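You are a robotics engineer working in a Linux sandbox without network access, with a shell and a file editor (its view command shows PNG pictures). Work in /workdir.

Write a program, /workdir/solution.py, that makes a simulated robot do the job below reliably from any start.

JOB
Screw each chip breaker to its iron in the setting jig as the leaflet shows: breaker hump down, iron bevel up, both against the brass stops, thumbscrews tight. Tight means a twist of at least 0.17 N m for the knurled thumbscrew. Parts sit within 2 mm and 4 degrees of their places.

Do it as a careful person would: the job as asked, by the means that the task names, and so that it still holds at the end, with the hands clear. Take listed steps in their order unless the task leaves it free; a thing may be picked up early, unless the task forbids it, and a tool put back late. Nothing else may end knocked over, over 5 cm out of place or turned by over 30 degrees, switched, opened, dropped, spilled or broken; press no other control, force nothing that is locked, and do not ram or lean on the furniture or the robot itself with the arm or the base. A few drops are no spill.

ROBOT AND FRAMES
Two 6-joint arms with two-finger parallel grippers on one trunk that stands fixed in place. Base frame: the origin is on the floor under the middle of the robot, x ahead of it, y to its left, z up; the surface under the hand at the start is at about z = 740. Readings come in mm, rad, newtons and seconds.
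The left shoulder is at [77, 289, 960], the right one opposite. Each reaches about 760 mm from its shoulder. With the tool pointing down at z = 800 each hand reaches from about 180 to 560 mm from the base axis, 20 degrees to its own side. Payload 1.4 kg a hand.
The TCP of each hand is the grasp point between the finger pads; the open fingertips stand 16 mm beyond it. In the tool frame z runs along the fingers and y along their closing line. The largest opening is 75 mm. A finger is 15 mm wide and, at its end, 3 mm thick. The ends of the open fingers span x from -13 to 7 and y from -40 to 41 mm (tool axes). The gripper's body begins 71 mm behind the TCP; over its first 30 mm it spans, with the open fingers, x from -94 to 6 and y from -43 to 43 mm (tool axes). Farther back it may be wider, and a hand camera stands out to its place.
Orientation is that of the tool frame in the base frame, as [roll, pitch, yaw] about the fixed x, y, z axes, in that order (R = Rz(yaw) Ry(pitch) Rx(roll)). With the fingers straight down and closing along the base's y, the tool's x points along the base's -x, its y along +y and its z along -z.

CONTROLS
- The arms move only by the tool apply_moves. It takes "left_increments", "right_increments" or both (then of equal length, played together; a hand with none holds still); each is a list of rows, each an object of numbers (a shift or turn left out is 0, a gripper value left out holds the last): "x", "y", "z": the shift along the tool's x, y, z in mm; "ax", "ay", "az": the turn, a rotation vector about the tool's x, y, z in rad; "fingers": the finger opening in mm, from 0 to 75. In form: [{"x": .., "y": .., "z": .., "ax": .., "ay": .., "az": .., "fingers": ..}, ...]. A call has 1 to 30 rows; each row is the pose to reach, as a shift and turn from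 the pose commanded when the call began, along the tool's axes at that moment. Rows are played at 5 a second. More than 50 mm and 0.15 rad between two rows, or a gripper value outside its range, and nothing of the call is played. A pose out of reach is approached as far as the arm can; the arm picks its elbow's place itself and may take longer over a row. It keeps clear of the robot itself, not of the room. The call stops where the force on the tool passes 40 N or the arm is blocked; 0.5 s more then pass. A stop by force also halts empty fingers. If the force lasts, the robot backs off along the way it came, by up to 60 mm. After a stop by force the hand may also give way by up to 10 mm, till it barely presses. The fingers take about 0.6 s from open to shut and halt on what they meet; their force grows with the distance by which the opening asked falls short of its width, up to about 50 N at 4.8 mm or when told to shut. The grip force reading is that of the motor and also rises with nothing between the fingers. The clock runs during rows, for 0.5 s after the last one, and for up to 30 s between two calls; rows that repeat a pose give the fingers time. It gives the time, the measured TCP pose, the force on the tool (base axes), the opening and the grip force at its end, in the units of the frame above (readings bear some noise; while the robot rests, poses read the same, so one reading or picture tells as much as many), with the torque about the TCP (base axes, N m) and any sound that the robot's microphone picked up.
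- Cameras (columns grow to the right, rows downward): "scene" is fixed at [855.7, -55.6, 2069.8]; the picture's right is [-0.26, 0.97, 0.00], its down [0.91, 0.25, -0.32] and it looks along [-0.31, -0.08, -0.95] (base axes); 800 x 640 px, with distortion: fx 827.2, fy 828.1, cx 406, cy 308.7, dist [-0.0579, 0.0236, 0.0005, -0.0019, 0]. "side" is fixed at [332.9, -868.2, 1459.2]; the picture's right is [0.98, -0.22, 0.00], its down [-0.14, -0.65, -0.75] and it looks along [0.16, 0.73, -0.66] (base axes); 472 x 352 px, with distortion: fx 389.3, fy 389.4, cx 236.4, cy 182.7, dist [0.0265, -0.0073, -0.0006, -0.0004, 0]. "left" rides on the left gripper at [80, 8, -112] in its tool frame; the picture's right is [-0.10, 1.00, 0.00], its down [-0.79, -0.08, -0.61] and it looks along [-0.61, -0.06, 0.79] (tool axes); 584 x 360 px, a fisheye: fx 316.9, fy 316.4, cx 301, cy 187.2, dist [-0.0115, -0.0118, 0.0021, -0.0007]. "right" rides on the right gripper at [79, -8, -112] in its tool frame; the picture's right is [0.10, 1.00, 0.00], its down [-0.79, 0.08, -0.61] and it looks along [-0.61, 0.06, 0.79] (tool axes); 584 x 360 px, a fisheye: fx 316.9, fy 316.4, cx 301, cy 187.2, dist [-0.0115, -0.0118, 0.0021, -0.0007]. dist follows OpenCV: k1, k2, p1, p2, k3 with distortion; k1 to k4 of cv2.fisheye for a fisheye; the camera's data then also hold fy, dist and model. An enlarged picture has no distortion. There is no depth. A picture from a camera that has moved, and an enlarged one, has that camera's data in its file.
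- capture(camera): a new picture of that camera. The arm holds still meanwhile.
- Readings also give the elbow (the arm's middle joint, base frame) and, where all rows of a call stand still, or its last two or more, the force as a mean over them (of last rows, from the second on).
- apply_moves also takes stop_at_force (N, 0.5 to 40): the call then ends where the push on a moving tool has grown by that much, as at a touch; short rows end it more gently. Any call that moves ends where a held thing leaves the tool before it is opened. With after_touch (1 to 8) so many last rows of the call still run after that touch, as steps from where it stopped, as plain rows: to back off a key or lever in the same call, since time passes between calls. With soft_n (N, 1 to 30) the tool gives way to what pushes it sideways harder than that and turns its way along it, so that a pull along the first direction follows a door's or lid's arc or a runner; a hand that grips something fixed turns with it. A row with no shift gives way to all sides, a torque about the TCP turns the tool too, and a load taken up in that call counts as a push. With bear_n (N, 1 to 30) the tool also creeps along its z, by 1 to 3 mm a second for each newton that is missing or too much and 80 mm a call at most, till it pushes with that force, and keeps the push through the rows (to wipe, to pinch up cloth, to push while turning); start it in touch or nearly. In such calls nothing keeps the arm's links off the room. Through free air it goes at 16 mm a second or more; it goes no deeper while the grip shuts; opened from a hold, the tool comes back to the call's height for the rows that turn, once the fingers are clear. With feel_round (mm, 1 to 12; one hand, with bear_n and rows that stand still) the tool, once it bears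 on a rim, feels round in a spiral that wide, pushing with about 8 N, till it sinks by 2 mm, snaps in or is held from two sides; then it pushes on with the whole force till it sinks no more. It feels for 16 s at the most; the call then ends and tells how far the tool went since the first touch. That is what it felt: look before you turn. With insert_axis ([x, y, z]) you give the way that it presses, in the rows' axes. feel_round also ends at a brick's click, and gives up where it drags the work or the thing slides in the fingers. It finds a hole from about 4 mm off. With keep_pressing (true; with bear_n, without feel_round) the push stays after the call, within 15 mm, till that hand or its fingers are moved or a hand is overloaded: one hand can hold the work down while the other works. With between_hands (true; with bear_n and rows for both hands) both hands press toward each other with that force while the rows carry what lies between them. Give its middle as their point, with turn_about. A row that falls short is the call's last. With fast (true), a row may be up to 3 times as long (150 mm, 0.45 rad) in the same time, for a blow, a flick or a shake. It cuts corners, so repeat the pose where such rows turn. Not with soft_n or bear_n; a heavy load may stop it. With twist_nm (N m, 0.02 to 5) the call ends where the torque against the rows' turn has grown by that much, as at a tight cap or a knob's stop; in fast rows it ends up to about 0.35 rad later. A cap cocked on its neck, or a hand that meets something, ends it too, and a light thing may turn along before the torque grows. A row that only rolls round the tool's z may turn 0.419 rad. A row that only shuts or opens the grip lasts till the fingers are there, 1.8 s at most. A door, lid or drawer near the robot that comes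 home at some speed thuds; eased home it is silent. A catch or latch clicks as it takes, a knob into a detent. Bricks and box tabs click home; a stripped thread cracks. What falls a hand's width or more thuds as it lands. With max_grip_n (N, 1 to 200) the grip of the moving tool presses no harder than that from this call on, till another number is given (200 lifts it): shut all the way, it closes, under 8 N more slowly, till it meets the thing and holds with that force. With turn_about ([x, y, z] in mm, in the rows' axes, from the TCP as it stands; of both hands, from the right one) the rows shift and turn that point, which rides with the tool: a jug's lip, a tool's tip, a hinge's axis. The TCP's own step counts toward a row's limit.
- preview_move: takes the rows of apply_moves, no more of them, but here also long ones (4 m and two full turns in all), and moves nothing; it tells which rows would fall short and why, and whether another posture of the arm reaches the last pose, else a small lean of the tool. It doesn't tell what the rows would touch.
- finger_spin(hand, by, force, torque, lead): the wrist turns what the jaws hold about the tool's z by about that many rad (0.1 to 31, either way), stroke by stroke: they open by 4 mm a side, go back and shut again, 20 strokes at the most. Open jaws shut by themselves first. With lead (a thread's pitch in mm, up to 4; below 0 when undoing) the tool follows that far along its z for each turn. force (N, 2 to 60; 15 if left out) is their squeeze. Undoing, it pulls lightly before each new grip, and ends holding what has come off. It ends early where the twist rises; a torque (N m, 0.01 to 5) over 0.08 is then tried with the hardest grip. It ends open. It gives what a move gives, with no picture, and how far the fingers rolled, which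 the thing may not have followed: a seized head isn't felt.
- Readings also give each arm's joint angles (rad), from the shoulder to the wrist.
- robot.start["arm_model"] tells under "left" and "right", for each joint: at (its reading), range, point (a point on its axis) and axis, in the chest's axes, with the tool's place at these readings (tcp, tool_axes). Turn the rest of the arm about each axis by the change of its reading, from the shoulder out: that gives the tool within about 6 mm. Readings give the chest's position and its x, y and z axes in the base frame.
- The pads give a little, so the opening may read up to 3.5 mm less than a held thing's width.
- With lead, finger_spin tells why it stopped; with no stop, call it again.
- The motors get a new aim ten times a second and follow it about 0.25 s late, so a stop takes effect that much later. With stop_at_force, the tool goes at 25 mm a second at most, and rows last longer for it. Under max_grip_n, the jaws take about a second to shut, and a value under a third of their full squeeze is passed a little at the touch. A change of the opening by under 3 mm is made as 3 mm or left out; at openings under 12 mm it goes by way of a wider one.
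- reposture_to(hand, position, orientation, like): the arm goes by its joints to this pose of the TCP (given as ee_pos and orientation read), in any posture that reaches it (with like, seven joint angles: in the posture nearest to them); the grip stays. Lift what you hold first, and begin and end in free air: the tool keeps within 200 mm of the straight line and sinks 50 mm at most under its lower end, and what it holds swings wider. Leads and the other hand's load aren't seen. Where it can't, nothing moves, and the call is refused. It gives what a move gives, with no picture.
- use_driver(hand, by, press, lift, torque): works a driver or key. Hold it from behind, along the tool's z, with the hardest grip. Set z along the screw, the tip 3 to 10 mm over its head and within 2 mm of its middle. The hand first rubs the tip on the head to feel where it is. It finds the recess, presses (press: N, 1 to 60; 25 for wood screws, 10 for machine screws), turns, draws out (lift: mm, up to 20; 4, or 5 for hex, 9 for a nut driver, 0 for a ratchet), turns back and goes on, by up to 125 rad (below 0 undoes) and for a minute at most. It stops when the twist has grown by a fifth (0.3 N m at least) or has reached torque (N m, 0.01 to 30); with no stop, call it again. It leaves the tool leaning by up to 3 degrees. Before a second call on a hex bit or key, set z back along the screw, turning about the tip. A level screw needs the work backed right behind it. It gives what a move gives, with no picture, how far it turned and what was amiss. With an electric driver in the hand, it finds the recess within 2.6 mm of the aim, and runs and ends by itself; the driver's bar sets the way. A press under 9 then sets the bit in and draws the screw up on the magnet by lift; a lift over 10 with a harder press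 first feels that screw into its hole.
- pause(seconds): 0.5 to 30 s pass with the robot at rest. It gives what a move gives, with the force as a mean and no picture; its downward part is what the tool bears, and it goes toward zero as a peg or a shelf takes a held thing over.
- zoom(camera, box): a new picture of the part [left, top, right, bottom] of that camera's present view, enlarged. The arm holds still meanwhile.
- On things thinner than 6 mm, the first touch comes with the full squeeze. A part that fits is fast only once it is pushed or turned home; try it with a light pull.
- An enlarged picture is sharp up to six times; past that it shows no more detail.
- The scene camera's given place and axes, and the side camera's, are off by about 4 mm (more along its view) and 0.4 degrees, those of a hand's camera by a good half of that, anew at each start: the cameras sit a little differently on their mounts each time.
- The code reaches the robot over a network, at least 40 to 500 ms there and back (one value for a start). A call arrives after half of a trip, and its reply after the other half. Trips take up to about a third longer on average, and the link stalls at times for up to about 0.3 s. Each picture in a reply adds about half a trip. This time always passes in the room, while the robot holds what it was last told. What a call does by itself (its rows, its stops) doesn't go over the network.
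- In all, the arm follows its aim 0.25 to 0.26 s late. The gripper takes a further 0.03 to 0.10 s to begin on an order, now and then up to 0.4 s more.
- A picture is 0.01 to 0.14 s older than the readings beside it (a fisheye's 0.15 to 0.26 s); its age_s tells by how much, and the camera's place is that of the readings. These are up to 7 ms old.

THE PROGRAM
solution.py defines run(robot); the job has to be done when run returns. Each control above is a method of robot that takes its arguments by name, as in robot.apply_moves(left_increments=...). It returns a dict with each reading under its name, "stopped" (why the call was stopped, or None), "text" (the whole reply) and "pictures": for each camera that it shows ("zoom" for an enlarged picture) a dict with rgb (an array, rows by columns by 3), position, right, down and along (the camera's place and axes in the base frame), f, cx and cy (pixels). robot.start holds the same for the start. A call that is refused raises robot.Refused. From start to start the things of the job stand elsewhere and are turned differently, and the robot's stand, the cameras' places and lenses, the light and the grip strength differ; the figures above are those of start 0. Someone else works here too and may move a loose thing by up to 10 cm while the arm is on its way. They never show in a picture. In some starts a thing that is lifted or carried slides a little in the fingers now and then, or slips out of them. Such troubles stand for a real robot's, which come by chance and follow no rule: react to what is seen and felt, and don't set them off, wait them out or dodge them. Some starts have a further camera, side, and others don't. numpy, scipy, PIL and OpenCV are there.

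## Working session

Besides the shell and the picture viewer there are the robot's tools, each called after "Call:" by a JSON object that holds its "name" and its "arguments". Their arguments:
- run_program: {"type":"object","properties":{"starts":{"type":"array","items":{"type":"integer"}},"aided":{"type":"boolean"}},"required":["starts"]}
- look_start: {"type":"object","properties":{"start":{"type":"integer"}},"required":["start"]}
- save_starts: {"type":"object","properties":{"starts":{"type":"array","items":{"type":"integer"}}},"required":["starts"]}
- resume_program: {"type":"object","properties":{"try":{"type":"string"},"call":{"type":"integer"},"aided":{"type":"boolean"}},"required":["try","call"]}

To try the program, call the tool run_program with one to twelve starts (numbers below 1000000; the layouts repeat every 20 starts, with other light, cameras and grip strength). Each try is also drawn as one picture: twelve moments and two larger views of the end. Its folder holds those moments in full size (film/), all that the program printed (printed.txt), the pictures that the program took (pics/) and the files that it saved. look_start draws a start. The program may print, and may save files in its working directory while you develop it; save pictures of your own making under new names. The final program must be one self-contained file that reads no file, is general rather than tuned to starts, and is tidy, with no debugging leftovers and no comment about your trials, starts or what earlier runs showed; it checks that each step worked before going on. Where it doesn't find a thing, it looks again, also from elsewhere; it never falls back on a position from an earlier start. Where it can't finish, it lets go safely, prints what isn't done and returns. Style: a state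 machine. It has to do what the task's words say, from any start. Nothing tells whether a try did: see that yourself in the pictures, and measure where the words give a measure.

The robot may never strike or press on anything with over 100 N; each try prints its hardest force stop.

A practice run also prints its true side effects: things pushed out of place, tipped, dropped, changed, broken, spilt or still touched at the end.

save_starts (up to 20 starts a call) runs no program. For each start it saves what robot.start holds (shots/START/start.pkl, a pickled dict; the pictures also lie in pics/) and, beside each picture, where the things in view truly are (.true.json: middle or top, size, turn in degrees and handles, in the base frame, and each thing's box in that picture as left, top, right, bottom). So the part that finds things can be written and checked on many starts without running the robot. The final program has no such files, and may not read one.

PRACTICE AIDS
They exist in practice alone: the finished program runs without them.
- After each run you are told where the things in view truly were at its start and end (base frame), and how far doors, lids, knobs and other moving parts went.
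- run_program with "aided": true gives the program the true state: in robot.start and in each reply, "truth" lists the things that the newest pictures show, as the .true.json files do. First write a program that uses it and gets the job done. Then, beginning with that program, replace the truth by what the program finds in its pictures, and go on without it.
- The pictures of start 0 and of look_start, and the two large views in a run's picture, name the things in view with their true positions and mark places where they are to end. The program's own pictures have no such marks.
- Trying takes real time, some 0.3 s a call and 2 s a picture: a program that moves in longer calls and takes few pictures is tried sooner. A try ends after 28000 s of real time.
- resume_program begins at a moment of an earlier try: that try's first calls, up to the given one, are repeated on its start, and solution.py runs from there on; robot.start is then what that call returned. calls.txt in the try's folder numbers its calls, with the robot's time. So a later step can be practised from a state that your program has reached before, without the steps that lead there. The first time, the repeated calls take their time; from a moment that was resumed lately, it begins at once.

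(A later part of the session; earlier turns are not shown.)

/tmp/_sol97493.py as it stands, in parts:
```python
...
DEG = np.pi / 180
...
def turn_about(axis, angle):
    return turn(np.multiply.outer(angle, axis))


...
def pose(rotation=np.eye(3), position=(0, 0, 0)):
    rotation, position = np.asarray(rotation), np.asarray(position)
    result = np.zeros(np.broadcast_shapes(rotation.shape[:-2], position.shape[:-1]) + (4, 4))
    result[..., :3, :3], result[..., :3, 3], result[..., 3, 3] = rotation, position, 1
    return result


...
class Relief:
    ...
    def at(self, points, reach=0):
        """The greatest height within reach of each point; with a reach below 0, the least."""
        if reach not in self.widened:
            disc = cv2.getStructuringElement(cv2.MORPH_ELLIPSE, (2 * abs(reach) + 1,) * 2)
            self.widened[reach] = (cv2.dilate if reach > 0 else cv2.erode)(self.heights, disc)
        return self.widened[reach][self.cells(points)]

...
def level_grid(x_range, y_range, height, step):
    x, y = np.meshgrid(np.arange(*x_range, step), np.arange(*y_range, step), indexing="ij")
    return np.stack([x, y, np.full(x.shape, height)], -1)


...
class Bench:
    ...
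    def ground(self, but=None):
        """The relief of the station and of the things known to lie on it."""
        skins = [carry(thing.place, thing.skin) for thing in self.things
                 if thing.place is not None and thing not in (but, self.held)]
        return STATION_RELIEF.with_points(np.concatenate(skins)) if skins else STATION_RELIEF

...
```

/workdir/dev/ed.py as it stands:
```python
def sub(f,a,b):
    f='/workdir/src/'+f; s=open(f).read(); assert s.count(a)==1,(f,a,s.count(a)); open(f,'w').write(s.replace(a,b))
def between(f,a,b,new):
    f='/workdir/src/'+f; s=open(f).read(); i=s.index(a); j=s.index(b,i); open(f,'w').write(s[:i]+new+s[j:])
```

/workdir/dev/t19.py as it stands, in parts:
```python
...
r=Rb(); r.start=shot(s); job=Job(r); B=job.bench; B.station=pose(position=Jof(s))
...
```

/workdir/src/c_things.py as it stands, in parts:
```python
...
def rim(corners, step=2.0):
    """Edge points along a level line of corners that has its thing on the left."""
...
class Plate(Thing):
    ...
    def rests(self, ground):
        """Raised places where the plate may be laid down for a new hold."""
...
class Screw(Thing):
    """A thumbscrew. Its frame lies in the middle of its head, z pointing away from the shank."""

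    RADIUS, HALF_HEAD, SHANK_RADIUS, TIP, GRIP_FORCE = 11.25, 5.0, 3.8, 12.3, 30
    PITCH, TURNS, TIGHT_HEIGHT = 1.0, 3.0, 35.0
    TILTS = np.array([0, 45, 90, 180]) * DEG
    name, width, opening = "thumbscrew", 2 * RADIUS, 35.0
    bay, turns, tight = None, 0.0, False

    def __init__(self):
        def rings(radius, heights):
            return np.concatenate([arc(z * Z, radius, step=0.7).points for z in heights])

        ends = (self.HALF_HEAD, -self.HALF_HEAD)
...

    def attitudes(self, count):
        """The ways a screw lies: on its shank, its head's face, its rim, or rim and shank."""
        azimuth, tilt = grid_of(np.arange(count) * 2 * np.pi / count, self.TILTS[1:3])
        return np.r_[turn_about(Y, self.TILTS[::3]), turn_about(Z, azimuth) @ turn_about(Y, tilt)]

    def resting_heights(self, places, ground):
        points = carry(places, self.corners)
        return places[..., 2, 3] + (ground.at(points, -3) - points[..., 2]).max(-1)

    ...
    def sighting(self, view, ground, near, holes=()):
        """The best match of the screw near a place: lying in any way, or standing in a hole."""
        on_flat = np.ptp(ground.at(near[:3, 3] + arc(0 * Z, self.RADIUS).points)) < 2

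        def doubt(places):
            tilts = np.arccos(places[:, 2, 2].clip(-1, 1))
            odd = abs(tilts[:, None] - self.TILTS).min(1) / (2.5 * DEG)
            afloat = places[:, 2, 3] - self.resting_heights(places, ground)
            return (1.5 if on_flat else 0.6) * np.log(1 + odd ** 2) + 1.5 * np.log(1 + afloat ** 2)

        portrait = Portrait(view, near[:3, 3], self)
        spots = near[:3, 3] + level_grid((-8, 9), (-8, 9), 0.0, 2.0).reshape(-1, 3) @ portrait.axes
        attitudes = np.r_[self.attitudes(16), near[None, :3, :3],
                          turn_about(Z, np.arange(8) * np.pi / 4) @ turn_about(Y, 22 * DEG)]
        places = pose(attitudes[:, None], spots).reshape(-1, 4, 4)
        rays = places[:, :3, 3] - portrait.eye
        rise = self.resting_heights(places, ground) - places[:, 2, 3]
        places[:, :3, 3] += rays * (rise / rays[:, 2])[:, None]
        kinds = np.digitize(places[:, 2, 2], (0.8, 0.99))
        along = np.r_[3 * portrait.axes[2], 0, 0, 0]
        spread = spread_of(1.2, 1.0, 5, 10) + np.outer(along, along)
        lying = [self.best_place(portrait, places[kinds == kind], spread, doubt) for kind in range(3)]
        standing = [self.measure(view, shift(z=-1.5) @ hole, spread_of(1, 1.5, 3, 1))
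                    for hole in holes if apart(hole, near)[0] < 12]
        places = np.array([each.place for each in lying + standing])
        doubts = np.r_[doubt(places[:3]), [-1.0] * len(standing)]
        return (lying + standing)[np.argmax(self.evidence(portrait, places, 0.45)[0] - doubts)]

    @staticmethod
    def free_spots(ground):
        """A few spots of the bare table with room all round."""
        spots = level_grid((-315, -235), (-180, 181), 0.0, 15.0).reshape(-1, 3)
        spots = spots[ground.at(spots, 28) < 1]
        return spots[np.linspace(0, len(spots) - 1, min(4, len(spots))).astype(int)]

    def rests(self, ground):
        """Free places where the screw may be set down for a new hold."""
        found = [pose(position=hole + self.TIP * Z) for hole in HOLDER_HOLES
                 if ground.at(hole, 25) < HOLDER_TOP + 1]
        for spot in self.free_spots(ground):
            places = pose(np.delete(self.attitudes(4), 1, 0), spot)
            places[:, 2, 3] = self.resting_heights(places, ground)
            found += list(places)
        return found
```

View /workdir/v/s.png

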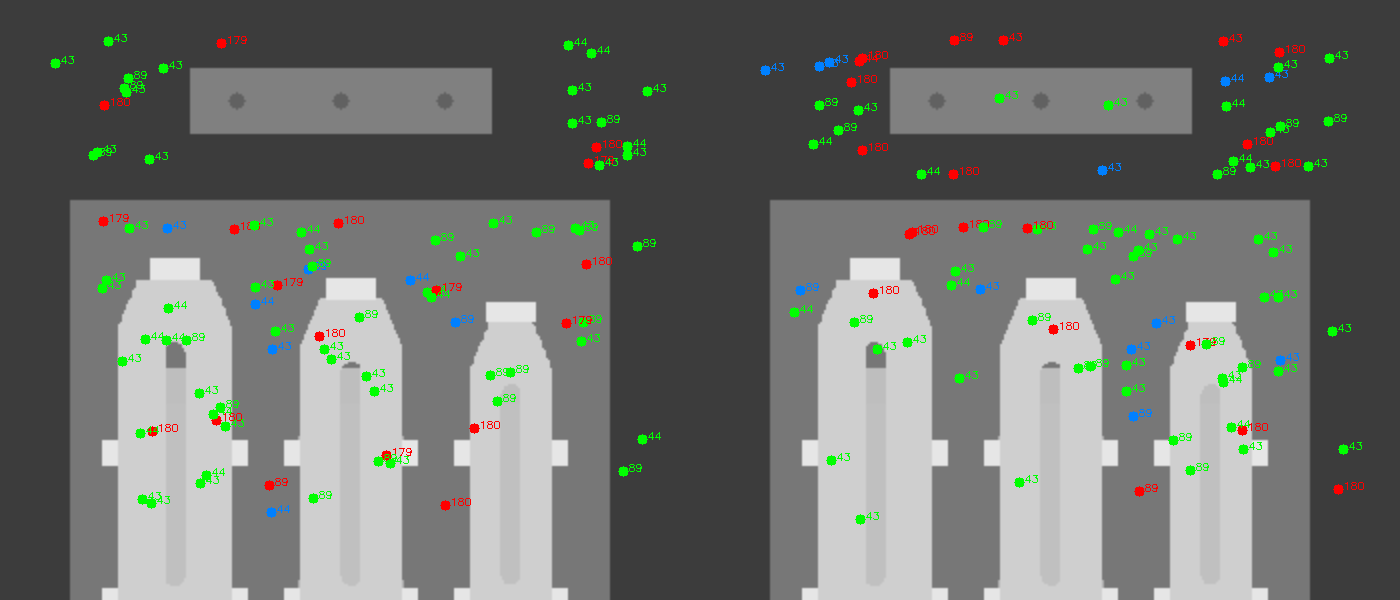

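```bash
cd /workdir/dev; cat > e1.py <<'EOF'
from ed import *
between('c_things.py','''    def attitudes(self, count):''','''    def resting_heights''','''    @staticmethod
    def attitudes(*kinds):
        """Some ways for a screw to lie, each kind given as a tilt and its number of directions."""
        return np.concatenate([turn_about(Z, np.arange(count) * 2 * np.pi / count)
                               @ turn_about(Y, degrees * DEG) for degrees, count in kinds])

''')
sub('c_things.py','''        attitudes = np.r_[self.attitudes(16), near[None, :3, :3],
                          turn_about(Z, np.arange(8) * np.pi / 4) @ turn_about(Y, 22 * DEG)]
''','''        attitudes = np.r_[self.attitudes((0, 1), (22, 8), (45, 16), (90, 16), (180, 1)), near[None, :3, :3]]
''')
sub('c_things.py','''pose(np.delete(self.attitudes(4), 1, 0), spot)''','''pose(self.attitudes((0, 1), (45, 4), (90, 4), (105, 4)), spot)''')
sub('c_things.py','''"""Free places where the screw may be set down for a new hold."""''','''"""Free places where the screw may be set down for a new hold; from 105 it drops on its rim."""''')
sub('c_things.py','TILTS = np.array([0, 45, 90, 180]) * DEG','STEADY_TILTS = np.array([0, 45, 90, 180]) * DEG')
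sub('c_things.py','self.TILTS','self.STEADY_TILTS')
EOF
python3 e1.py; cat >> t19.py <<'EOF'
print([(round(r[0]),round(r[1]),round(r[3]),round(r[4],1),r[5][0]) for r in res if r[3]>170 or np.isinf(r[4])])
EOF
(python3 t19.py 4 60 & python3 t19.py 3 60; wait)
```

```text
4 inf 0 pinch 7 of 60 0.8s each
[(-205, -58, 180, np.float64(8.8), 'g'), (-208, -6, 180, np.float64(8.8), 'g'), (-177, -36, 180, np.float64(15.1), 'p'), (-298, -64, 180, np.float64(15.6), 'p'), (-67, 48, 180, np.float64(20.1), 'p'), (-238, 119, 180, np.float64(9.3), 'g'), (-106, 62, 180, np.float64(7.6), 'g'), (-246, 123, 180, np.float64(8.8), 'g'), (-104, -99, 180, np.float64(8.8), 'g'), (-92, 18, 180, np.float64(7.8), 'g'), (-188, 118, 180, np.float64(8.8), 'g'), (-110, -67, 180, np.float64(8.6), 'g'), (-175, 43, 180, np.float64(10.6), 'g')]
3 inf 9 pinch 9 of 60 1.5s each
[(-248, 99, 180, np.float64(inf), 'g'), (-173, -88, 180, np.float64(9.3), 'g'), (-105, 96, 180, np.float64(9.1), 'g'), (-279, -99, 180, np.float64(inf), 'g'), (-233, -48, 180, np.float64(inf), 'g'), (-203, -70, 180, np.float64(inf), 'g'), (-300, -48, 90, np.float64(inf), 'g'), (-206, -43, 180, np.float64(11.8), 'g'), (-204, -69, 180, np.float64(12.8), 'g'), (-147, 70, 180, np.float64(10.3), 'g'), (-245, -94, 180, np.float64(inf), 'g'), (-289, -95, 44, np.float64(inf), 'g'), (-291, -94, 180, np.float64(inf), 'g'), (-237, 113, 180, np.float64(inf), 'g')]
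```

```bash
cd /workdir/dev; cat > e1.py <<'EOF'
from ed import *
between('c_things.py','''        """A few spots of the bare table''','''    def rests(self, ground):
        """Free places where the screw''','''        """A few spots, well apart, where the ground is level all round."""
        spots = level_grid((-300, -130), (-270, 181), 0.0, 10.0).reshape(-1, 3)
        spots[:, 2] = ground.at(spots)
        spots = spots[ground.at(spots, 28) - ground.at(spots, -28) < 1]
        wishes = np.array([(-270, 120, 0), (-270, -130, 0), (-190, 160, 0), (-190, -170, 0), (-150, -265, 0)])
        return spots[np.unique(np.linalg.norm(spots - wishes[:, None], axis=2).argmin(1))]

''')
EOF
python3 e1.py; sed -i 's/round(r\[4\],1)/float(round(r[4],1))/' t19.py; (python3 t19.py 4 40 & python3 t19.py 3 60; wait)
```

```text
4 inf 0 pinch 6 of 40 0.9s each
[(-205, -58, 180, 9.2, 'g'), (-208, -6, 180, 9.2, 'g'), (-177, -36, 180, 15.1, 'p'), (-298, -64, 180, 15.6, 'p'), (-67, 48, 180, 20.1, 'p'), (-238, 119, 180, 9.4, 'g'), (-106, 62, 180, 7.6, 'g'), (-246, 123, 180, 8.8, 'g'), (-104, -99, 180, 9.2, 'g'), (-92, 18, 180, 7.8, 'g')]
3 inf 3 pinch 16 of 60 1.6s each
[(-248, 99, 180, 16.1, 'p'), (-173, -88, 180, 8.6, 'g'), (-105, 96, 180, 7.6, 'g'), (-279, -99, 180, 19.7, 'p'), (-233, -48, 180, 18.1, 'p'), (-203, -70, 180, 16.8, 'p'), (-300, -48, 90, inf, 'g'), (-206, -43, 180, 11.2, 'g'), (-204, -69, 180, 12.1, 'g'), (-147, 70, 180, 9.3, 'g'), (-245, -94, 180, 17.3, 'p'), (-289, -95, 44, inf, 'g'), (-291, -94, 180, inf, 'g'), (-237, 113, 180, 16.7, 'p')]
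```

```bash
cd /workdir/dev; ./build dev; free -g | head -2; df -h /workdir | tail -1
```

```text
               total        used        free      shared  buff/cache   available
Mem:               3           0           3           0           0           3
/dev/vda        252G  4.6G   77G   6% /
```

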